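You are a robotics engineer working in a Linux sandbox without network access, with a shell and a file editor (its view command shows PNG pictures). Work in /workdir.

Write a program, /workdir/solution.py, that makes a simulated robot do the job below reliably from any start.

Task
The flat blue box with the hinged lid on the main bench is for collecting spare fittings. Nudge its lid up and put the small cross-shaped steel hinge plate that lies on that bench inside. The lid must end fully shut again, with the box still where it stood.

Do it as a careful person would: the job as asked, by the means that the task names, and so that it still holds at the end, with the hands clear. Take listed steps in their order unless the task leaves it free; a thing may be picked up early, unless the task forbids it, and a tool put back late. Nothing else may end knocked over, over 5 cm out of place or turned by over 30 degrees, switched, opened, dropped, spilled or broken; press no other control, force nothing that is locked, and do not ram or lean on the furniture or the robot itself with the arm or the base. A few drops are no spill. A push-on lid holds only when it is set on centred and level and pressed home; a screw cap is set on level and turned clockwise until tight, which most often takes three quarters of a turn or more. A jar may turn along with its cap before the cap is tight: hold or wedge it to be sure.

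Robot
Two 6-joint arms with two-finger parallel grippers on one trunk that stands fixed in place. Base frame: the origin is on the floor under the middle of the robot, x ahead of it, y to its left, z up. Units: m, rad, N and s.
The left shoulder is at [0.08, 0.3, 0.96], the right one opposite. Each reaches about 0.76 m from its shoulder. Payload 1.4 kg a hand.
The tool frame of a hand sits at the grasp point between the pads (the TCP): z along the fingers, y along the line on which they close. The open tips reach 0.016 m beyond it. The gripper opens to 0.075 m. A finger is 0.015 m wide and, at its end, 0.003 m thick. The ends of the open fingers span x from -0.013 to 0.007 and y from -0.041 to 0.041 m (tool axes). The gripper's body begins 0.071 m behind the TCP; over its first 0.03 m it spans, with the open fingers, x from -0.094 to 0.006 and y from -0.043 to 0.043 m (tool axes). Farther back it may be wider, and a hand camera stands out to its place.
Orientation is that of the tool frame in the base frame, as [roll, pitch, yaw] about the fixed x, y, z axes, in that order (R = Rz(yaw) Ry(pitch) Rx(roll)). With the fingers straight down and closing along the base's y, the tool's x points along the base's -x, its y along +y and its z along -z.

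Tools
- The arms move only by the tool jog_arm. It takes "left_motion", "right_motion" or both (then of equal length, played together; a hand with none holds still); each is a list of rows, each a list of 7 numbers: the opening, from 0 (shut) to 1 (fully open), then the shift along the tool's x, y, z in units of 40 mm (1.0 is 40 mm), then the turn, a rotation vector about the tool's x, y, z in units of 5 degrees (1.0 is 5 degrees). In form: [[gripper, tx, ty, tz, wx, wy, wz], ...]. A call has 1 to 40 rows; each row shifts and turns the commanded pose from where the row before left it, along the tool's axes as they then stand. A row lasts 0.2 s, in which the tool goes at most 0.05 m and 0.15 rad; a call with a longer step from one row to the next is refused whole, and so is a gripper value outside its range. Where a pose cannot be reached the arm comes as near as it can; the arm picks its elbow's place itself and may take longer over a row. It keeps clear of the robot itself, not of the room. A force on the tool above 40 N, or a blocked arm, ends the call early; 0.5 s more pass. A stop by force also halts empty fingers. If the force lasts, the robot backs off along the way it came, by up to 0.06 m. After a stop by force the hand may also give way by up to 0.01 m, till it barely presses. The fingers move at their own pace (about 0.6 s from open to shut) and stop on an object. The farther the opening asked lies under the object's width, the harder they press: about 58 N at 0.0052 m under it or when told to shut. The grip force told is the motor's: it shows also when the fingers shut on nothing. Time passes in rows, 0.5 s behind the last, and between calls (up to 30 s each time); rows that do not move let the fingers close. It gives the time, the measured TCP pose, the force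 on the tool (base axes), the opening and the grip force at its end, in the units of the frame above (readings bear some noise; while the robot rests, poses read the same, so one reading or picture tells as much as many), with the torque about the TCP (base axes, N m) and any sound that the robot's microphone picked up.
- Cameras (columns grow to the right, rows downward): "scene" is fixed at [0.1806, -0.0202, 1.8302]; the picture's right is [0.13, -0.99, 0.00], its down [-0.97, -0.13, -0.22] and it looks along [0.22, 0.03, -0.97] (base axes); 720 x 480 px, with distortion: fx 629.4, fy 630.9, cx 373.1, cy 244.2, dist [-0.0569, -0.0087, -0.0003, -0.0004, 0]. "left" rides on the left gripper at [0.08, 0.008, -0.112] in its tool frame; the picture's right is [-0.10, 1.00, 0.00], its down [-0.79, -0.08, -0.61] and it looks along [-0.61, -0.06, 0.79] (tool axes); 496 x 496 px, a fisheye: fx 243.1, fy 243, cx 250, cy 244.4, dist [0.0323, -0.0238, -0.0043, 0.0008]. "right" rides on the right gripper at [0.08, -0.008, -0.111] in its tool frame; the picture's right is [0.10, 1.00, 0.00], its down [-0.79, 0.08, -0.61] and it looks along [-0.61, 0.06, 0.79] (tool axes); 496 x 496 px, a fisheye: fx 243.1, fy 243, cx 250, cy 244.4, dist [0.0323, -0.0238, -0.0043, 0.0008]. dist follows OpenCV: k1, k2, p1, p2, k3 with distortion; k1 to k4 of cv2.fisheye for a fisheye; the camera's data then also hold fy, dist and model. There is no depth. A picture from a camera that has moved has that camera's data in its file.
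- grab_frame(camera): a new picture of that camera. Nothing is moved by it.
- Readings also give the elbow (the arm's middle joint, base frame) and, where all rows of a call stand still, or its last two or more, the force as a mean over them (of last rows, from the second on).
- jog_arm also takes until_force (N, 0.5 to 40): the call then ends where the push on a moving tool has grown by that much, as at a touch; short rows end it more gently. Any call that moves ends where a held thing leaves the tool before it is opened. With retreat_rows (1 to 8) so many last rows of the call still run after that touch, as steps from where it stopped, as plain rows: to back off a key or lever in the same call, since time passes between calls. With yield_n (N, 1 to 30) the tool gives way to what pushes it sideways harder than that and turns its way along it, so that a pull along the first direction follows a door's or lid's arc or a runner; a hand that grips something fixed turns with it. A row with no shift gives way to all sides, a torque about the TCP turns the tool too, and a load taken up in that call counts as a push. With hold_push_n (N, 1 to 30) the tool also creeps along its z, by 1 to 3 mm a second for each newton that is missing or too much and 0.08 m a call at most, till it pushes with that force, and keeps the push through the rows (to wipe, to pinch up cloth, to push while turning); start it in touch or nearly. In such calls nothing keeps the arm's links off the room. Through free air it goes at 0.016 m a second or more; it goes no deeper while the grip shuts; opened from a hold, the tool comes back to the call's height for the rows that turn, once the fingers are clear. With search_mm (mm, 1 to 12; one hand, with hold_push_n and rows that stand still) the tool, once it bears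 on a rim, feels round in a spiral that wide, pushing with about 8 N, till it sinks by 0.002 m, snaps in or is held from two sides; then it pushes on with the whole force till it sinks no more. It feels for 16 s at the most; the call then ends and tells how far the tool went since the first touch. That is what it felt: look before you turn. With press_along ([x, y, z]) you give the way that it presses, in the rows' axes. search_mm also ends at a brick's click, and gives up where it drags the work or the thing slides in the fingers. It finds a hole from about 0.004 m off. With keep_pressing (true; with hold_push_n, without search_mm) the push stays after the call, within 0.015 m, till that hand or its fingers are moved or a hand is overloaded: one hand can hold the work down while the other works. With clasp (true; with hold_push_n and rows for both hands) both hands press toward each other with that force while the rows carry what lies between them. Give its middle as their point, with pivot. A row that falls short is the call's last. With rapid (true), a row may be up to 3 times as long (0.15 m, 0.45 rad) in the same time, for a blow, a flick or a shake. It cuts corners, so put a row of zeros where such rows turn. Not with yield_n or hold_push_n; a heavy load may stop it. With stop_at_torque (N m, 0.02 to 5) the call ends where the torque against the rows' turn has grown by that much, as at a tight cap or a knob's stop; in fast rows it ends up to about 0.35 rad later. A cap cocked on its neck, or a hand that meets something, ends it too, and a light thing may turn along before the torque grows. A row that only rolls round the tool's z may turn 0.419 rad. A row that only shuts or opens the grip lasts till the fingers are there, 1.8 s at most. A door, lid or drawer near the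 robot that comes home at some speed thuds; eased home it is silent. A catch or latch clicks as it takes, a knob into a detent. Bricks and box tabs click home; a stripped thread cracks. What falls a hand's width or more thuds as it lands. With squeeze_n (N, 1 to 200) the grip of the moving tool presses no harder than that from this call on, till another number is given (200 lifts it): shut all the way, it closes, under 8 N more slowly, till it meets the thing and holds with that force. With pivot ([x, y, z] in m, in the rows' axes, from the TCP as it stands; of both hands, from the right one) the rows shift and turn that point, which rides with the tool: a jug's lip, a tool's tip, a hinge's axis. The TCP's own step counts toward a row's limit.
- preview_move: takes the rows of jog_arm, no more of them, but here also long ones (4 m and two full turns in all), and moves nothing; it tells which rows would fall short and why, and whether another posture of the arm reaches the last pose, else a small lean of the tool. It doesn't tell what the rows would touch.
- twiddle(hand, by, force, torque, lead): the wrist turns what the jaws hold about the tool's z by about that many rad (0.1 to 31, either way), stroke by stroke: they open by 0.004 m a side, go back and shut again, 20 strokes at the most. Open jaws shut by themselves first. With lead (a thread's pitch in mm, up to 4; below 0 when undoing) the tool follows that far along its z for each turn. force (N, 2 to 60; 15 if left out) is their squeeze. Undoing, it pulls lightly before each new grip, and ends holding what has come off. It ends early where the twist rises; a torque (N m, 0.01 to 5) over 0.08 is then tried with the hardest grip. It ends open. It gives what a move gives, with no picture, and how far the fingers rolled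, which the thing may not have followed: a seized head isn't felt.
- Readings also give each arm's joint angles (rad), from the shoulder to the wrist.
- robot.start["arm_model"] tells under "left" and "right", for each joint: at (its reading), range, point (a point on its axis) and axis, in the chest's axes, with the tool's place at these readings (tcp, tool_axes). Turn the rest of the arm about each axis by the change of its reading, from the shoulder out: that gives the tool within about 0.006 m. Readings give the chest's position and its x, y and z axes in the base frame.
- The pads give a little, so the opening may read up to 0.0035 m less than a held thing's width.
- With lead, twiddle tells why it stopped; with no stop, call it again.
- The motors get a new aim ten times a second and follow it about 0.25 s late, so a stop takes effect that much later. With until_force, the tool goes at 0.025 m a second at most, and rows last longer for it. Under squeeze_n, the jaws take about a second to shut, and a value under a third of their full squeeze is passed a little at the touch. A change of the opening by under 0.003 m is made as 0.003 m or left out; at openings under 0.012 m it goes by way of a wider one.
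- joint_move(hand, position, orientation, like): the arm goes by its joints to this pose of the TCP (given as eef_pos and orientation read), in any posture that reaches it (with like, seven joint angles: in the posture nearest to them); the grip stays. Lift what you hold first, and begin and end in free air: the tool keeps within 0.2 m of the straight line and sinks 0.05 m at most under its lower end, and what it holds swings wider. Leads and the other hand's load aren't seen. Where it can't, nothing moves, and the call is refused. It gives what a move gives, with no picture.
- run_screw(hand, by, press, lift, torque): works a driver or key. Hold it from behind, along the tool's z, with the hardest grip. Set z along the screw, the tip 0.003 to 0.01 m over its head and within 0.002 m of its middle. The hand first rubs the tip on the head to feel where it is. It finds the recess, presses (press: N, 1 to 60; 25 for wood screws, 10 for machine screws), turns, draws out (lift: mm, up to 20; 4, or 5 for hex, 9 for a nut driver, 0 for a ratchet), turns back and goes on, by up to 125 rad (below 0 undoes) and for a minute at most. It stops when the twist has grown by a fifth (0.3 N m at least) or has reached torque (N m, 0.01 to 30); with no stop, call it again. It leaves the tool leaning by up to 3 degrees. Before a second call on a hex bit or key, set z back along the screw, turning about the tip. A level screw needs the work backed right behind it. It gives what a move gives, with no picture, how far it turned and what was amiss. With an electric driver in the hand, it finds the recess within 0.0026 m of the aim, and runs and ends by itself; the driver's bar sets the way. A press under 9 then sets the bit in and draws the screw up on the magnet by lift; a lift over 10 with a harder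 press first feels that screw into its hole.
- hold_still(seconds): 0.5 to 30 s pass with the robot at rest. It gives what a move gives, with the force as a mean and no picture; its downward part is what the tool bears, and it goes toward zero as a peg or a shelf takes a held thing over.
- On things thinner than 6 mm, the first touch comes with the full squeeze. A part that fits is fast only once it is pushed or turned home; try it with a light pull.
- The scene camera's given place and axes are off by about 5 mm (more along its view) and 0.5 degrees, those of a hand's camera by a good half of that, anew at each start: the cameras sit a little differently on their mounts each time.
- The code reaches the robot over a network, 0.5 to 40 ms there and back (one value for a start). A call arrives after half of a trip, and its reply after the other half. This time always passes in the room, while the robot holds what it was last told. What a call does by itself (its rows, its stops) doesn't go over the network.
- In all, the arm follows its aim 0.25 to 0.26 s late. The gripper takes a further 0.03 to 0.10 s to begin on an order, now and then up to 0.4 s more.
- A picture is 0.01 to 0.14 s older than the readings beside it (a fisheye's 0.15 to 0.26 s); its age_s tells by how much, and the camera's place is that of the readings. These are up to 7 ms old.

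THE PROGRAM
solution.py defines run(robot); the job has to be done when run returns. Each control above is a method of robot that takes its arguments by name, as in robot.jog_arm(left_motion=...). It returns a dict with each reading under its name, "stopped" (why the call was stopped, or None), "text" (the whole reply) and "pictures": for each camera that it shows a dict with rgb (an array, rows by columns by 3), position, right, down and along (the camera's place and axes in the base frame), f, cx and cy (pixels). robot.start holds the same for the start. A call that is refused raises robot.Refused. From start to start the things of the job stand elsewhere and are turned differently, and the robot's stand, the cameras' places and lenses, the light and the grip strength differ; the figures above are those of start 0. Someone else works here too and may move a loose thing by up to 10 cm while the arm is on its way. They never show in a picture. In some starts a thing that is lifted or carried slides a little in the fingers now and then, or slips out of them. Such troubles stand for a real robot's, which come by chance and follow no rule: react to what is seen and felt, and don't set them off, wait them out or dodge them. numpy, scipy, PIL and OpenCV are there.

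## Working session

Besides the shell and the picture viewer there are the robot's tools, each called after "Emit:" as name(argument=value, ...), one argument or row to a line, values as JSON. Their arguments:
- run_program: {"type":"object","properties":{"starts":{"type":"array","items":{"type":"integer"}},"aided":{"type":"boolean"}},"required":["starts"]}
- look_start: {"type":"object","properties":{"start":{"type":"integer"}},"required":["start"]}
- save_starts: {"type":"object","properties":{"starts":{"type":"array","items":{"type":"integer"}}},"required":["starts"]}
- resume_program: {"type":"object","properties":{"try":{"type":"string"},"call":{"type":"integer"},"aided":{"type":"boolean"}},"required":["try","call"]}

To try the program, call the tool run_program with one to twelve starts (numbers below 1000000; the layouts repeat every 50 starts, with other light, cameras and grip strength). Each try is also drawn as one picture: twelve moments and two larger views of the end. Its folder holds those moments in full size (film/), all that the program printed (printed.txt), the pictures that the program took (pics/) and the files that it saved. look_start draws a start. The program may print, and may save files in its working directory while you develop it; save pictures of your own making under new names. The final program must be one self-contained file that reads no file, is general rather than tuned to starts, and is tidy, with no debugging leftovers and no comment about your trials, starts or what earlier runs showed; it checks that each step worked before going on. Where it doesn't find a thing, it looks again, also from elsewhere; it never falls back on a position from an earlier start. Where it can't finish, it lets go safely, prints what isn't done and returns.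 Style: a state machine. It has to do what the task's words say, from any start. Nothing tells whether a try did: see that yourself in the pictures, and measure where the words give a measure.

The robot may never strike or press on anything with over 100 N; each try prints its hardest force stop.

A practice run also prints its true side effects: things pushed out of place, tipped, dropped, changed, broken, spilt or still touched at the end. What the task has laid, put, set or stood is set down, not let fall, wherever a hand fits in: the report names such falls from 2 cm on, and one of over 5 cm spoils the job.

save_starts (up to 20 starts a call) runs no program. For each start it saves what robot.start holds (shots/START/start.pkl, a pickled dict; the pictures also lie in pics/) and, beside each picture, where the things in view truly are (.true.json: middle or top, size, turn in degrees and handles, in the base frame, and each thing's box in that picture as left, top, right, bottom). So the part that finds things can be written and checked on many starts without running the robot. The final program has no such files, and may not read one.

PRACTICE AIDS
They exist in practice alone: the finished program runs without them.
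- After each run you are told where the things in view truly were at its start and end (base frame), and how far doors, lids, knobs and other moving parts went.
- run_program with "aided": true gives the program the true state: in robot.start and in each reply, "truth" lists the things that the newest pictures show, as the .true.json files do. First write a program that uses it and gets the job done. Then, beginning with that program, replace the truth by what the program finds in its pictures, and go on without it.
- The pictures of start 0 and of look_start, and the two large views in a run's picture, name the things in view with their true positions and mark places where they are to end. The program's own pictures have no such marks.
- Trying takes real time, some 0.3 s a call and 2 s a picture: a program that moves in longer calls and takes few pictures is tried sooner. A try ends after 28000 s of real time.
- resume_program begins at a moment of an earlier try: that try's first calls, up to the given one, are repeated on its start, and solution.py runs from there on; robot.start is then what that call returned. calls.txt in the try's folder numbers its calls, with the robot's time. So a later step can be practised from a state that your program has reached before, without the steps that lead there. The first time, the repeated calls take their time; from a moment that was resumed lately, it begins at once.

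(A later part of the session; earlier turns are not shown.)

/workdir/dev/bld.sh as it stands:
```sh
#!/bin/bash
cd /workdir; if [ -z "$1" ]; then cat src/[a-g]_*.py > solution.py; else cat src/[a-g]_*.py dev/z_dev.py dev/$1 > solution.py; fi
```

```bash
cd /workdir && cat src/a_head.py src/e_arms.py
```

```text
"""Put the hinge plate into the blue box and shut the box again where it stood."""
from contextlib import nullcontext, suppress
from copy import copy
from dataclasses import dataclass, field, replace
from functools import lru_cache
from itertools import chain

import cv2
import numpy as np
from scipy.ndimage import gaussian_filter1d, map_coordinates
from scipy.spatial.transform import Rotation

BENCH = 0.88                                # height of the bench top
AHEAD, UP = np.array([1.0, 0.0, 0.0]), np.array([0.0, 0.0, 1.0])
TIP = np.array([0.0, 0.0, 0.016])           # middle of the fingertips, from the TCP
FULL_OPENING = 0.075


class Trouble(Exception):
    """A step did not work."""


# ---------------------------------------------------------------- geometry

def unit(v):
    v = np.asarray(v, float)
    return v / (np.linalg.norm(v, axis=-1, keepdims=True) + 1e-12)


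def wrap(angle, period=2 * np.pi):
    return (angle + period / 2) % period - period / 2


def turn(vector):
    return Rotation.from_rotvec(vector).as_matrix()


def turn_vector(matrix):
    return Rotation.from_matrix(matrix).as_rotvec()


def rot_x(a):
    c, s = np.cos(a), np.sin(a)
    return np.array([[1, 0, 0], [0, c, -s], [0, s, c]])


def rot_y(a):
    c, s = np.cos(a), np.sin(a)
    return np.array([[c, 0, s], [0, 1, 0], [-s, 0, c]])


def rot_z(a):
    c, s = np.cos(a), np.sin(a)
    return np.array([[c, -s, 0], [s, c, 0], [0, 0, 1]])


def frame(z, x):
    """Axes with this z, and with x as near to the given one as can be."""
    z = unit(z)
    x = unit(x - z * (x @ z))
    return np.c_[x, np.cross(z, x), z]


def corners(*spans):
    return np.array(np.meshgrid(*spans)).reshape(3, -1).T


def linearise(function, x, step=1e-4):
    value = function(x)
    return value, np.array([(function(x + step * e) - value) / step for e in np.eye(len(x))]).T


@dataclass(frozen=True)
class Place:
    """Where a thing stands on the bench."""
    x: float
    y: float
    yaw: float

    @property
    def centre(self):
        return np.array([self.x, self.y, BENCH])

    @property
    def axes(self):
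        return rot_z(self.yaw)

    def world(self, points):
        return np.asarray(points, float) @ self.axes.T + self.centre

    def local(self, points):
        return (np.asarray(points, float) - self.centre) @ self.axes

    def distance(self, other):
        return float(np.hypot(other.x - self.x, other.y - self.y))

    def turn_to(self, other):
        return wrap(other.yaw - self.yaw)

    def toward(self, other, share):
        return Place(self.x + share * (other.x - self.x), self.y + share * (other.y - self.y),
                     self.yaw + share * self.turn_to(other))


# ---------------------------------------------------------------- moving the arms

@dataclass(frozen=True)
class Aim:
    """Where a hand's fingertips are to be, how far apart, and the force with which they press."""
    tip: np.ndarray
    axes: np.ndarray
    width: float = 0.0
    force: np.ndarray = field(default_factory=lambda: np.zeros(3))
    contact: np.ndarray = field(default_factory=lambda: np.zeros(3))     # tool axes, from the tip

    @property
    def tcp(self):
        return self.tip - self.axes @ TIP

    @property
    def back(self):
        """The way to draw off: midway between straight up and back along the fingers."""
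        return unit(UP - self.axes[:, 2])

    def moved(self, shift, **changes):
        return replace(self, tip=self.tip + shift, **changes)

    def backed(self, distance):
        return self.moved(distance * self.back)

    def toward(self, other, share):
        return replace(other, tip=self.tip + share * (other.tip - self.tip),
                       axes=self.axes @ turn(share * turn_vector(self.axes.T @ other.axes)),
                       width=self.width + share * (other.width - self.width),
                       force=self.force + share * (other.force - self.force))


def leaning(heading, tilt, roll=0.0):
    """Tool axes with the fingers tilted from straight down toward a heading; unrolled, the camera is underneath."""
    return rot_z(heading) @ rot_y(-tilt) @ rot_z(roll) @ FINGERS_DOWN


class Arm:
    """One arm: what it was told, what it reads, and where its hand truly is."""

    def __init__(self, name, reply):
        self.name, self.side = name, SIDES[name]
        self.error = np.zeros(6)        # true pose less read pose, as last seen by the hand's camera
        self.bias = np.zeros(6)         # added to the joints against sag and friction
        self.mount = None
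        self.read(reply)
        self.stand()
        self.aim = Aim(self.tip, self.axes, self.width)

    def read(self, reply):
        self.read_tcp = np.array(reply[self.name + "_eef_pos"])
        self.read_axes = Rotation.from_euler("xyz", reply[self.name + "_orientation"]).as_matrix()
        self.q = np.delete(reply[self.name + "_joint angles"], 2)
        self.width = reply[self.name + "_gripper_width"]
        self.push = -np.array(reply[self.name + "_ft_force"])

    def stand(self):
        """After a stop the command is where the arm stands."""
        self.command = (self.read_tcp, self.read_axes)

    def forget_error(self):
        self.error, self.bias = np.zeros(6), np.zeros(6)
        self.aim = Aim(self.tip, self.axes, self.aim.width)

    @property
    def axes(self):
        return turn(self.error[3:]) @ self.read_axes

    @property
    def tip(self):
        return self.read_tcp + self.error[:3] + self.axes @ TIP

    @property
    def contact(self):
        return self.tip + self.axes @ self.aim.contact

    def joints(self, aim):
        """The joint readings at which the hand truly is at the aim."""
        q, _ = inverse(self.side, aim.tcp - self.error[:3], turn(-self.error[3:]) @ aim.axes)
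        return np.clip(q, JOINT_LOW, JOINT_HIGH)

    def lag(self):
        """By how much the joints trail the aim."""
        return self.joints(self.aim) - self.q

    def catch_up(self):
        self.bias = np.clip(self.bias + self.lag(), -0.06, 0.06)

    def pose_at(self, q):
        """The pose to command for these joint angles, kept within their range and short of a straight arm."""
        low = JOINT_LOW + [0, 0, 0.15 + LEAST_BEND, 0, 0, 0]
        return forward(self.side, np.clip(q, low + 0.005, JOINT_HIGH - 0.005))[:2]

    def command_for(self, aim):
        """The joints are springs: they are sent beyond the aim by as much as its force needs."""
        q = self.joints(aim)
        wrench = np.r_[aim.force, np.cross(aim.axes @ (TIP + aim.contact), aim.force)]
        return self.pose_at(q + self.bias + jacobian(self.side, q).T @ wrench / STIFFNESS)

    def steps_to(self, pose):
        """How many rows lead from the command to a pose at a pace that the joints keep up with."""
        return max(np.linalg.norm(pose[0] - self.command[0]) / 0.04,
                   np.linalg.norm(turn_vector(self.command[1].T @ pose[1])) / 0.13,
                   abs(inverse(self.side, *pose)[0][2] - inverse(self.side, *self.command)[0][2]) / 0.105)

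    def rows_to(self, pose, width, count):
        tcp, axes = self.command
        shift, spin = (pose[0] - tcp) / count, turn_vector(axes.T @ pose[1]) / count
        opening = min(max(width / FULL_OPENING, 0.0), 1.0)
        self.command = pose
        return [np.r_[opening, (axes @ turn(i * spin)).T @ shift / 0.04, np.degrees(spin) / 5].tolist()
                for i in range(count)]


class Rig:
    """The robot, moved by aims."""

    def __init__(self, robot):
        self.robot = robot
        self.arms = self.left, self.right = [Arm(name, robot.start) for name in SIDES]
        self.clicked, self.at_rest = False, True
        for arm in self.arms:
            self.hand_camera(arm, robot.start["pictures"][arm.name])

    def other(self, arm):
        return self.right if arm is self.left else self.left

    def call(self, name, **arguments):
        reply = getattr(self.robot, name)(**arguments)
        self.at_rest = False
        self.clicked |= any("heard" in line and "click" in line for line in reply["text"].splitlines())
        for arm in self.arms:
            arm.read(reply)
            if reply["stopped"]:
                arm.stand()
        return reply["stopped"]

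    def play(self, tracks, **options):
        """Runs through lists of (pose, width), one for each moving arm, in step. Tells why it was stopped."""
        rows = {arm: [] for arm in tracks}
        for points in zip(*tracks.values()):
            count = int(max(arm.steps_to(pose) for arm, (pose, _) in zip(tracks, points))) + 1
            for arm, (pose, width) in zip(tracks, points):
                rows[arm] += arm.rows_to(pose, width, count)
        for first in range(0, len(rows[next(iter(rows))]), 40):
            motions = {arm.name + "_motion": rows[arm][first:first + 40] for arm in rows}
            stopped = self.call("jog_arm", **motions, **options)
            if stopped:
                return stopped
        return None

    def follow(self, ways, **options):
        """Takes each hand through its list of aims."""
        tracks = {arm: [(arm.command_for(aim), aim.width) for aim in way] for arm, way in ways.items()}
        for arm, way in ways.items():
            arm.aim = way[-1]
        return self.play(tracks, **options)

    def move(self, aims, rows=1, **options):
        """Takes each hand straight to its aim, in this many rows at least."""
        rows = max(rows, *[int(np.linalg.norm(aim.tip - arm.aim.tip) / 0.012) + 1 for arm, aim in aims.items()])
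        return self.follow({arm: [arm.aim.toward(aim, (i + 1) / rows) for i in range(rows)]
                            for arm, aim in aims.items()}, **options)

    def settle(self, aims, tolerance=0.0015, rows=1, tries=6):
        """Like move, and corrects till the readings agree with the aims."""
        for _ in range(tries):
            stopped = self.move(aims, rows)
            if stopped:
                raise Trouble(f"a hand was stopped ({stopped})")
            rows, off = 1, {}
            for arm, aim in aims.items():
                miss = jacobian(arm.side, arm.q) @ arm.lag()
                if np.linalg.norm(miss[:3]) > tolerance or np.linalg.norm(miss[3:]) > 9 * tolerance:
                    arm.catch_up()
                    off[arm] = aim
            aims = off
            if not aims:
                break

    def rejoin(self, arm):
        """Sends an arm that has strayed from its command back to it, in the usual posture."""
        tcp, axes = arm.command
        self.call("joint_move", hand=arm.name, position=tcp.tolist(),
                  orientation=Rotation.from_matrix(axes).as_euler("xyz").tolist(),
                  like=np.insert(arm.joints(arm.aim), 2, 0.0).tolist())

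    def rest(self):
        """Lets the arms stop swinging."""
        for _ in range(4):
            if not self.at_rest:
                before = [arm.q for arm in self.arms]
                self.call("hold_still", seconds=0.7)
                self.at_rest = np.allclose(before, [arm.q for arm in self.arms], rtol=0, atol=0.006)

    def scene_camera(self):
        camera = Camera(self.robot.grab_frame(camera="scene")["pictures"]["scene"])
        for arm in self.arms:
            camera.hide_balls(*arm_balls(arm.side, arm.q, arm.width))
        return camera

    def hand_camera(self, arm, picture=None):
        self.rest()
        camera = Camera(picture or self.robot.grab_frame(camera=arm.name)["pictures"][arm.name])
        if arm.mount is None and arm.width > 0.03:
            arm.mount = find_mount(camera, arm.read_tcp, arm.read_axes, arm.width)
        if arm.mount is not None:
            camera.position = camera.position + arm.read_axes @ arm.mount
        solids = [camera.local(solid @ arm.read_axes.T + arm.read_tcp) for solid in gripper_solids(arm.width)[:-1]]
        camera.hidden = grow(camera.mask(solids), 6) | (camera.rgb.max(2) < 8)
        return camera


class Pinch:
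    """A fingertip of each hand, pressed on the box's two short walls. The walls are too smooth to give a hold."""

    def __init__(self, rig, box, aims):
        self.rig, self.box, self.aims = rig, box, aims
        self.lead = {arm: np.zeros(3) for arm in aims}

    @property
    def spacing(self):
        return np.linalg.norm(self.rig.left.contact - self.rig.right.contact)

    def squeeze(self, force, rows=2):
        """Presses with this force, and steers the fingertips back to their places along the walls."""
        if self.rig.move({arm: aim.moved(self.lead[arm], force=-force * (outward(self.box, arm) + 0.09 * UP))
                          for arm, aim in self.aims.items()}, rows):
            raise Trouble("the hands were stopped at the seam")
        along = self.box.axes[:, 1]
        for arm, aim in self.aims.items():
            self.lead[arm] += 0.8 * along * (along @ (aim.tip + aim.axes @ aim.contact - arm.contact))

    def seat(self, force):
        """Slides the fingertips down the lid's skirt till they catch on the base's rim."""
        for share in (1 / 3, 2 / 3, 1):
            self.squeeze(share * force)
        for _ in range(9):
            sliding = [arm for arm in self.aims if arm.push[2] > -6.5 and arm.contact[2] > BENCH + 0.035]
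            if not sliding:
                break
            for arm in sliding:
                self.lead[arm] -= 0.007 * UP
            self.squeeze(force, 4)

    def wedge(self, forces):
        """Presses harder and harder, with little weight on the rim, till the fingertips sink in. Then eases off."""
        for force in forces:
            before = self.spacing
            for arm in self.aims:
                self.lead[arm] += np.clip(0.0025 * (-arm.push[2] - 2), -0.005, 0.01) * UP
            self.squeeze(force)
            if before - self.spacing > 0.0025:
                break
        for share in (0.7, 0.4, 0.1):
            for arm in self.aims:
                self.lead[arm][2] *= 0.6
            self.squeeze(share * force)
```

```bash
cd /workdir && dev/bld.sh && md5sum solution.py && cat src/g_job.py
```

```text
659b8a128712ed84221498b9247d7b8a  solution.py
# ---------------------------------------------------------------- the job

SLIDE_PRESS = 7.0           # N with which each hand bears on the lid to slide the box
WEDGE_V = 0.034             # how far toward the tab the fingertips enter the seam
HEEL = (0.225, 0.035)       # where (box axes) a hand that works at the seam comes nearly down to the bench
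FORK_IN = -0.018            # where the forks' tips are, from the lid's side edges
PLATE_MATCH = 0.72          # a picture that matches less than this doesn't show the plate
WIDEST_SEAM = 0.003         # a wider dark band under the lid is a gap
SURE_OF_TAB = 15            # so many edge points tell the tab from the hinge
EASY, FEASIBLE = 0.33, 0.08         # scores of a way to carry the plate

# How often each state may be entered.
STOWING = {"see_plate": 50, "move_box_aside": 4, "bring_box": 16, "unlatch": 6, "raise_lid": 6, "pick_plate": 12}
TRIES = {"start": 1, "recover": 50, "see_box": 90, **STOWING, "put_plate": 12, "put_plate_back": 6,
         "lower_lid": 5, "press_lid": 6, "return_box": 14}


class Job:
    """Each state is a method that returns the name of the next."""

    def __init__(self, robot):
        self.rig = Rig(robot)
        self.room = Room()
        self.tries = dict(TRIES)
        self.scene = None           # the picture in which the box was last found
        self.home = None            # where the box stood
        self.spot = None            # where it is opened, with its tab toward the robot
        self.tab_votes = 0.0        # the evidence that the tab is on the side where it is taken to be
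        self.corrections = 0        # small slides that were made to get the box home
        self.plate = None           # where the plate was last seen on the bench
        self.carry = Carry()
        self.trail = []             # the aims through which the plate has been carried since it was gripped
        self.way_out = {}           # the shifts by which hands in touch with something back off
        self.shut = True
        self.touched = self.carried_in = self.stowed = self.given_up = False

    @property
    def box(self):
        return self.room.box

    @property
    def lid_up(self):
        return self.room.lid_angle > AJAR

    def box_near(self, place, distance, angle):
        return self.box.distance(place) < distance and abs(self.box.turn_to(place)) < angle

    @property
    def at_home(self):
        """Whether the box stands where it stood; a slight miss that several slides didn't mend is left."""
        slack = 1 + 0.5 * min(self.corrections, 4)
        return self.box_near(self.home, 0.005 * slack, 0.035 * slack)

    @property
    def holding(self):
        return bool(self.trail) and BAR[0] < self.carry.grasp.arm.width < 0.056

    # ---- looking

    def count_tab_votes(self, fit):
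        """Weighs on which side the tab is. Tells whether the box was taken the wrong way round."""
        self.tab_votes += fit.tab_votes()
        if self.tab_votes >= -2:
            return False
        self.tab_votes = -self.tab_votes
        self.room.box, self.home = (replace(place, yaw=wrap(place.yaw + np.pi)) for place in (self.box, self.home))
        return True

    def views(self):
        """Pictures of the bench: from above, the same with the arms farther aside, and two from each hand."""
        for wide in (False, True):
            self.park(wide)
            yield self.rig.scene_camera()
        for arm in self.rig.arms:
            for aim in lookouts(arm):
                self.look_out(arm, aim)
                yield self.true_camera(arm, self.rig.hand_camera(arm))
            self.park()

    def look_out(self, arm, aim):
        self.travel({arm: aim})
        if self.box:
            with suppress(Trouble):
                self.sight(arm)

    def true_camera(self, arm, camera):
        return Fit(camera, arm.read_tcp, self.box, arm.error, np.ones(6)).corrected_camera()

    def sight(self, arm):
        """Finds where a hand truly is, from the box in its picture."""
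        camera = self.rig.hand_camera(arm)
        for guess in (arm.error, np.zeros(6)):
            fit = BoxFit(camera, arm.read_tcp, self.box, self.room.lid_angle, guess, [0.012] * 3 + [0.07] * 3)
            if fit.sound and np.linalg.norm(fit.x[:3]) < 0.045:
                if self.shut and self.tab_votes < 3 * SURE_OF_TAB and self.count_tab_votes(fit):
                    raise Trouble("the tab is on the other side")
                arm.error = fit.x
                return fit
        raise Trouble(f"the {arm.name} hand's camera doesn't find the box where it was")

    def sight_both(self):
        for arm in self.rig.arms:
            self.sight(arm)

    def check_lid(self):
        """Looks at the seam from low down, at a corner beside the tab, to tell whether the lid is shut."""
        for arm in (self.rig.right, self.rig.left):
            spot = self.box.world([0.11 * arm.side, 0.1, 0.1])
            self.travel({arm: Aim(spot, leaning(-0.9 * arm.side, 0.9), FULL_OPENING)})
            height = self.sight(arm).gap_height()
            if height is not None:
                self.shut = height < WIDEST_SEAM
                self.room.lid_angle = 0.0 if self.shut else AJAR
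                return
            self.park()
        raise Trouble("the seam is not to be seen")

    def sight_plate(self, arm):
        """Finds where over the bench a hand truly is, from the plate in its picture."""
        camera, near = self.rig.hand_camera(arm), self.plate.centre[:2]
        bench = self.true_camera(arm, camera).without(self.box, self.room.lid_angle)
        plate, _ = find_plate(bench, near - 0.09, near + 0.09)
        guess = arm.error + np.r_[self.plate.centre - plate.centre, np.zeros(3)]
        camera.hidden = bench.hidden
        fit = PlateFit(camera, arm.read_tcp, self.plate, guess, [0.01, 0.01, 1e-5, 1e-4, 1e-4, 0.15])
        change = fit.x - arm.error
        if fit.match < 0.6 or np.linalg.norm(change[:3]) > 0.035 or abs(change[5]) > 0.3:
            raise Trouble("the plate is no longer where it was")
        arm.error = fit.x

    # ---- moving

    def travel(self, aims):
        """Takes hands through free air to new aims."""
        ways = {arm: joint_way(self.room, arm, aim) for arm, aim in aims.items()}
        count = max(map(len, ways.values()))
        tracks = {}
        for arm, way in ways.items():
            picks = np.minimum(np.arange(count), len(way) - 1)
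            tracks[arm] = [(arm.pose_at(q + arm.bias), aims[arm].width) for q in way[picks]]
            arm.aim = aims[arm]
        stopped = self.rig.play(tracks)
        if stopped:
            raise Trouble(f"a hand was stopped on its way ({stopped})")

    def park(self, wide=False):
        aims = {arm: parked(arm, wide) for arm in self.rig.arms}
        aims = {arm: aim for arm, aim in aims.items() if np.linalg.norm(aim.tip - arm.aim.tip) > 0.01}
        if aims:
            self.travel(aims)
        for arm in aims:
            if arm.steps_to((arm.read_tcp, arm.read_axes)) > 2:
                self.rig.rejoin(arm)

    def back_off(self):
        """Takes the force off the hands and draws them out of touch."""
        way_out, self.way_out = self.way_out, {}
        if way_out:
            self.rig.move({arm: Aim(arm.tip, arm.aim.axes, arm.aim.width) for arm in way_out}, 3)
            self.rig.settle({arm: arm.aim.moved(shift) for arm, shift in way_out.items()}, 0.008, tries=4)

    def drag(self, aims_at):
        """Fingertips that hover near aims_at(0) bear down there and move on to aims_at(1)."""
        rig, first, last = self.rig, aims_at(0.0), aims_at(1.0)
        rig.settle({arm: aim.moved(0.012 * UP) for arm, aim in first.items()}, 0.0025)
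        self.way_out = {arm: 0.035 * aim.back for arm, aim in first.items()}
        lead = {arm: 0.002 * UP for arm in first}
        count = int(max(np.linalg.norm(last[arm].tip - first[arm].tip) for arm in first) / 0.035) + 1
        for step in range(count + 6):
            aims = aims_at(min(step / count, 1.0))
            stopped = rig.move({arm: aim.moved(lead[arm], force=-SLIDE_PRESS * UP) for arm, aim in aims.items()},
                               5 if step == 0 else 1)
            if step == 0:
                heights = {arm: min(arm.tip[2], aim.tip[2]) for arm, aim in aims.items()}
            misses = {arm: (aim.tip - arm.tip) * [1, 1, 0] for arm, aim in aims.items()}
            worst = max(map(np.linalg.norm, misses.values()))
            off_the_lid = any(arm.tip[2] < height - 0.012 for arm, height in heights.items())
            if stopped or off_the_lid or worst > 0.045 or step >= count and worst < 0.002:
                break
            for arm in first:
                lead[arm] += 0.8 * misses[arm]
        rig.move({arm: replace(arm.aim, tip=np.r_[arm.tip[:2], arm.aim.tip[2]]) for arm in first}, 2)
        self.back_off()

    def slide(self, end):
        """The hands bear on the lid and take the box along, toward this end."""
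        start = self.box
        end, bearing = plan_slide(self.rig.arms, start, end)
        length = max(np.linalg.norm(end.world(spot) - start.world(spot)) for spot, _ in bearing.values())
        stretch = 1 + 0.004 / max(length, 0.008)        # the fingers give, so the box trails them

        def aims_at(share):
            place = start.toward(end, share * stretch)
            return {arm: Aim(place.world(spot), axes) for arm, (spot, axes) in bearing.items()}

        self.travel({arm: aim.backed(0.04) for arm, aim in aims_at(0).items()})
        for arm in bearing:
            self.sight(arm)
        self.touched = True
        self.drag(aims_at)
        self.room.box = end
        return "see_box"

    def next_slide(self, goal):
        """The next place on the way to a goal. The box is turned far only at the work spot, which has room."""
        turning = self.box.turn_to(goal)
        if abs(turning) < 0.3:
            return goal
        if self.box.distance(self.spot) > 0.03:
            return replace(self.spot, yaw=self.box.yaw)
        return replace(self.spot, yaw=self.box.yaw + turning / np.ceil(abs(turning) / 1.15))

    def touch_down(self, arm, aim, force):
        """Lowers a hand to an aim, and on till it bears on what is there. Tells by how much it misses the aim."""
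        self.rig.settle({arm: aim.moved(0.011 * UP)})
        self.rig.settle({arm: aim}, 0.002, rows=3, tries=2)
        if self.rig.move({arm: replace(aim, force=-force * UP)}, 4):
            raise Trouble("the hand was stopped as it came down")
        return aim.tip - arm.tip

    # ---- deciding

    def gap_to_plate(self, end):
        """How near to the plate's middle the box comes on its way to this end."""
        return min(Room(box=self.box.toward(end, share)).ground_gap(self.plate.centre)
                   for share in np.linspace(0.1, 1, 10))

    def plate_in_the_way(self):
        """Whether the box or a hand's heel would meet the plate, or too little room would be left to take it."""
        u, v, _ = self.spot.local(self.plate.centre)
        if (self.gap_to_plate(replace(self.spot, yaw=self.box.yaw)) < 0.045 or np.hypot(u, v) < 0.175
                or np.hypot(abs(u) - HEEL[0], v - HEEL[1]) < 0.065):
            return True
        room = Room(self.room.edge, self.spot, WIDE_OPEN)
        return plan_carry(room, self.rig.arms, self.plate, floor_points(self.spot)).score < EASY

    def plan_fetch(self, box):
        """The way to take the plate to a free place within easy reach, with the box standing here."""
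        return plan_carry(replace(self.room, box=box), self.rig.arms, self.plate, waiting_points(self.spot, self.scene))

    def place_aside(self):
        """A place near the box's way at which it leaves more room round the plate, or None."""
        box = self.box
        places = [Place(x, y, box.yaw) for x in (self.spot.x, box.x) for y in (0.0, box.y - 0.06, box.y + 0.06)]
        places = [place for place in places if box.distance(place) > 0.03 and place.y > min(self.home.y, 0) - 0.07]
        if not self.plate:
            return places[0]
        least_gap = min(0.04, self.room.ground_gap(self.plate.centre))
        options = best_first((self.plan_fetch(place).score - 1.5 * self.carry.score, place)
                             for place in places if self.gap_to_plate(place) >= least_gap)
        return options[0][1] if options else None

    def next_to_tidy(self):
        if self.lid_up:
            return "lower_lid"
        if not self.shut and self.tries["press_lid"]:
            return "press_lid"
        return None if self.at_home else "return_box"

    def next_with_lid_up(self):
        if not self.plate:
            return "lower_lid"
        self.carry = plan_carry(self.room, self.rig.arms, self.plate, floor_points(self.box))
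        if self.carry.score < 0.7 * EASY:
            self.carry = max(self.carry, self.plan_fetch(self.box), key=lambda carry: carry.score)
        return "pick_plate" if self.carry.score > FEASIBLE else "lower_lid"

    def next_with_lid_down(self):
        if not self.plate:
            return "move_box_aside"
        if self.plate_in_the_way():
            self.carry = self.plan_fetch(self.box)
            if self.carry.score < EASY and self.tries["move_box_aside"] and self.place_aside():
                return "move_box_aside"
            if self.carry.grasp:
                return "pick_plate"
            print("the plate is out of reach")
            self.given_up = True
            return self.next_to_tidy()
        slack = 1 if self.shut else 1.6
        miss = abs(self.box.x - self.spot.x), abs(self.box.y - self.spot.y), abs(self.box.turn_to(self.spot))
        if (miss > slack * np.array([0.012, 0.025, 0.06])).any():
            return "bring_box"
        return "unlatch" if self.shut else "raise_lid"

    # ---- states

    def start(self):
        self.rig.move({arm: arm.aim.moved(0.1 * UP) for arm in self.rig.arms})
        return "see_box"

    def see_box(self):
        """Finds the box and its lid, with the hands away."""
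        for camera in self.views():
            fit = find_box(camera, self.box, may_be_open=not self.shut)
            if fit:
                break
        else:
            raise Trouble("the box is not to be seen")
        self.scene, self.room.box, self.room.lid_angle = camera, fit.place(), fit.lid_angle
        self.park()
        if not self.touched:
            self.home, self.room.edge = self.box, find_bench_edge(camera, self.box)
            self.spot = Place(max(self.room.edge + 0.062, 0.48), 0.0, np.pi / 2)
        if self.shut:
            self.count_tab_votes(fit)
        if not self.given_up and (self.lid_up or not self.stowed):
            return "see_plate"
        return self.next_to_tidy()

    def see_plate(self):
        """Finds the plate, in the box or on the bench, and picks the next step toward stowing it."""
        self.plate = None
        for camera in chain([self.scene], self.views()):
            self.stowed = self.carried_in and self.lid_up and plate_in_box(camera, self.box) > PLATE_MATCH
            plate, match = find_plate(camera.without(self.box, self.room.lid_angle),
                                      (self.room.edge - 0.04, BENCH_LOW[1]), BENCH_HIGH)
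            if self.stowed or match > PLATE_MATCH:
                self.plate = None if self.stowed else plate
                break
        self.park()
        return self.next_with_lid_up() if self.lid_up else self.next_with_lid_down()

    def move_box_aside(self):
        return self.slide(self.place_aside())

    def bring_box(self):
        return self.slide(self.next_slide(self.spot))

    def come_beside(self, aims):
        """Brings both hands in from the sides, to just short of these aims."""
        out = {arm: outward(self.box, arm) for arm in aims}
        self.travel({arm: aim.moved(0.06 * out[arm] - 0.02 * AHEAD + 0.005 * UP) for arm, aim in aims.items()})
        self.sight_both()
        self.rig.settle({arm: aim.moved(0.018 * out[arm]) for arm, aim in aims.items()}, 0.003)
        with suppress(Trouble) if self.lid_up else nullcontext():
            self.sight_both()
        self.way_out = {arm: 0.045 * out[arm] for arm in aims}
        self.rig.settle({arm: aim.moved(0.004 * out[arm]) for arm, aim in aims.items()})

    def unlatch(self):
        """A fingertip on either side wedges into the seam and nudges the lid off its catch."""
        wedges = {arm: side_aim(self.box, arm, 0.0, WEDGE_V, 0.051, 45, 25, 0.04, 8) for arm in self.rig.arms}
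        self.come_beside(wedges)
        if self.tab_votes < SURE_OF_TAB:
            raise Trouble("the tab can't be told from the hinge")
        self.touched, self.shut = True, False
        pinch = Pinch(self.rig, self.box, wedges)
        pinch.seat(12)
        pinch.wedge(range(14, 29 if self.tries["unlatch"] == TRIES["unlatch"] - 1 else 35, 2))
        self.back_off()
        return "see_box"

    def forks(self, *pose):
        return {arm: fork_aim(self.box, arm, *pose) for arm in self.rig.arms}

    def swing_lid(self, poses):
        for pose in poses:
            self.rig.settle(self.forks(*pose), 0.003, rows=2, tries=2)

    def raise_lid(self):
        """The lower fingers slip into the gap and take the lid round to its stop."""
        self.check_lid()
        if self.shut:
            raise Trouble("the lid is still on its catch")
        self.come_beside(self.forks(6, 0.0))
        Pinch(self.rig, self.box, self.forks(6, 0.0)).seat(8)
        self.swing_lid([(7, -0.006), (10, -0.009), (13, -0.013)])
        self.swing_lid([(degrees, FORK_IN) for degrees in range(17, 98, 8)])
        self.back_off()
        return "see_box"

    def lower_lid(self):
        """The forks pull the standing lid over and ease it down onto its catch.

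        The upper fingers rise with the lid, and the lower ones leave it briskly: else the box comes along."""
        arms = self.rig.arms
        self.come_beside(self.forks(93, 0.008, 0.046))
        self.swing_lid([(93, FORK_IN, 0.046), (82, FORK_IN, 0.048)])
        pull = [self.forks(degrees, FORK_IN, radius) for degrees, radius in (
            (77, 0.051), (72, 0.055), (67, 0.06), (63, 0.064), (59, 0.07), (55, 0.077), (51, 0.084), (47, 0.09))]
        if self.rig.follow({arm: [aims[arm] for aims in pull] for arm in arms}):
            raise Trouble("the hands were stopped at the lid")
        self.swing_lid([(degrees, FORK_IN) for degrees in range(41, 16, -8)] + [(11, -0.014), (7, -0.008), (4, -0.003)])
        self.rig.follow({arm: [arm.aim.moved(0.035 * outward(self.box, arm))] for arm in arms})
        self.way_out = {arm: 0.02 * outward(self.box, arm) for arm in arms}
        self.back_off()
        return "see_box"

    def pick_plate(self):
        """Comes down astride the plate till the fingertips touch, which tells their true height, and grips."""
        rig, arm, aim = self.rig, self.carry.grasp.arm, self.carry.grasp.aim
        if not arm.error.any():
            self.look_out(arm, lookouts(arm)[0])
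        error_by_box = arm.error.copy()
        self.travel({arm: aim.backed(0.06)})
        self.sight_plate(arm)
        self.way_out = {arm: 0.04 * aim.back}
        for _ in range(3):
            rig.settle({arm: aim.backed(0.028)}, 0.003)
            self.sight_plate(arm)
            miss = self.touch_down(arm, aim, 5)
            arm.error[2] += miss[2]
            if np.linalg.norm(miss) < 0.005:
                break
        self.trail = [self.carry.way[0]]
        rig.move({arm: replace(aim, width=0.0, force=-3 * UP)})
        rig.rest()
        rig.settle({arm: self.trail[0]}, 0.004, 3)
        if not self.holding:
            raise Trouble("the plate is not in the fingers")
        arm.error = np.r_[error_by_box[:2], arm.error[2], error_by_box[3:]]
        return "put_plate"

    def set_down(self, aim):
        arm = self.carry.grasp.arm
        self.touch_down(arm, aim, 3)
        self.open_hand(arm)
        self.back_off()
        return "see_box"

    def open_hand(self, arm):
        self.rig.move({arm: replace(arm.aim, width=arm.width + 0.018)}, 4)
        self.trail, self.way_out = [], {arm: 0.06 * UP}

    def put_plate(self):
        """Carries the plate along its way, into the box or to a free place, and sets it down."""
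        arm, put = self.carry.grasp.arm, self.carry.put
        into_box = self.room.ground_gap(put.tip) < 0
        self.carried_in |= into_box
        for aim in self.carry.way[1:]:
            self.trail.append(aim)
            self.rig.settle({arm: aim}, 0.004)
            if not self.holding:
                raise Trouble("the plate has slipped out")
            if into_box and self.room.ground_gap(aim.tip) < 0.05:
                with suppress(Trouble):
                    self.sight(arm)
        return self.set_down(put)

    def put_plate_back(self):
        grasp = self.carry.grasp
        for aim in self.trail[::-1]:
            self.rig.settle({grasp.arm: aim}, 0.004)
            self.trail = self.trail[:-1] or self.trail
        return self.set_down(grasp.putting(grasp.plate.centre, grasp.aim.axes))

    def press_lid(self):
        """Both hands press the lid home near its tab, harder and harder till the catch clicks."""
        rig, box = self.rig, self.box
        if not self.box_near(self.spot, 0.035, 0.2):
            return self.slide(self.next_slide(self.spot))
        self.room.lid_angle = AJAR
        pairs = [(1.0, [with_lid([arm.side * u, 0.04, LID_TOP], AJAR) for arm in rig.arms]) for u in (0.075, 0.06)]
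        _, bearing = plan_bearing(rig.arms, [box], pairs, steep=0.6)
        if not bearing:
            raise Trouble("the lid can't be reached with both hands")
        aims = {arm: Aim(box.world(spot), axes) for arm, (spot, axes) in bearing.items()}
        self.travel({arm: aim.backed(0.04) for arm, aim in aims.items()})
        self.sight_both()
        rig.settle({arm: aim.moved(0.012 * UP) for arm, aim in aims.items()}, 0.003)
        self.way_out = {arm: 0.045 * aim.back for arm, aim in aims.items()}
        rig.clicked = False
        for force in range(3, 22, 2):
            if rig.move({arm: replace(aim, force=-force * UP) for arm, aim in aims.items()}, 3) or rig.clicked:
                break
        self.back_off()
        self.park()
        self.check_lid()
        if not self.shut:
            raise Trouble("the lid didn't catch")
        return "see_box"

    def return_box(self):
        self.corrections += self.box_near(self.home, 0.03, 0.2)
        return self.slide(self.next_slide(self.home))

    # ---- running the states

    def recover(self):
        """Gets the hands empty and out of touch, and gives the state to go on with."""
        if self.holding:
            return "put_plate_back"
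        if self.trail:
            self.trail, self.way_out = [], {self.carry.grasp.arm: 0.05 * UP}
        self.back_off()
        for arm in self.rig.arms:
            arm.forget_error()
        return "see_box"

    def step(self, state):
        """Runs a state, or finds the way on when it has been tried too often."""
        if not self.tries[state]:
            self.given_up = True
            return "see_box" if state in STOWING else None
        self.tries[state] -= 1
        try:
            return getattr(self, state)()
        except (Trouble, self.rig.robot.Refused) as trouble:
            print(f"{state}: {trouble}")
            return "recover"

    def let_go(self):
        if self.holding:
            self.open_hand(self.carry.grasp.arm)
        self.back_off()
        self.park()

    def left_undone(self):
        checks = (("the plate is not in the box", self.stowed), ("the lid is not shut", self.shut),
                  ("the box is not back in its place", not self.touched or self.at_home))
        return [words for words, done in checks if not done]


def run(robot):
    job, state = Job(robot), "start"
    try:
        while state:
            state = job.step(state)
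        job.let_go()
    except (Trouble, robot.Refused) as trouble:
        print(f"the hands could not be taken clear: {trouble}")
    undone = job.left_undone()
    if undone:
        print("Not done: " + "; ".join(undone))
    else:
        print("Done: the plate is in the box, which is shut and stands where it stood.")
```

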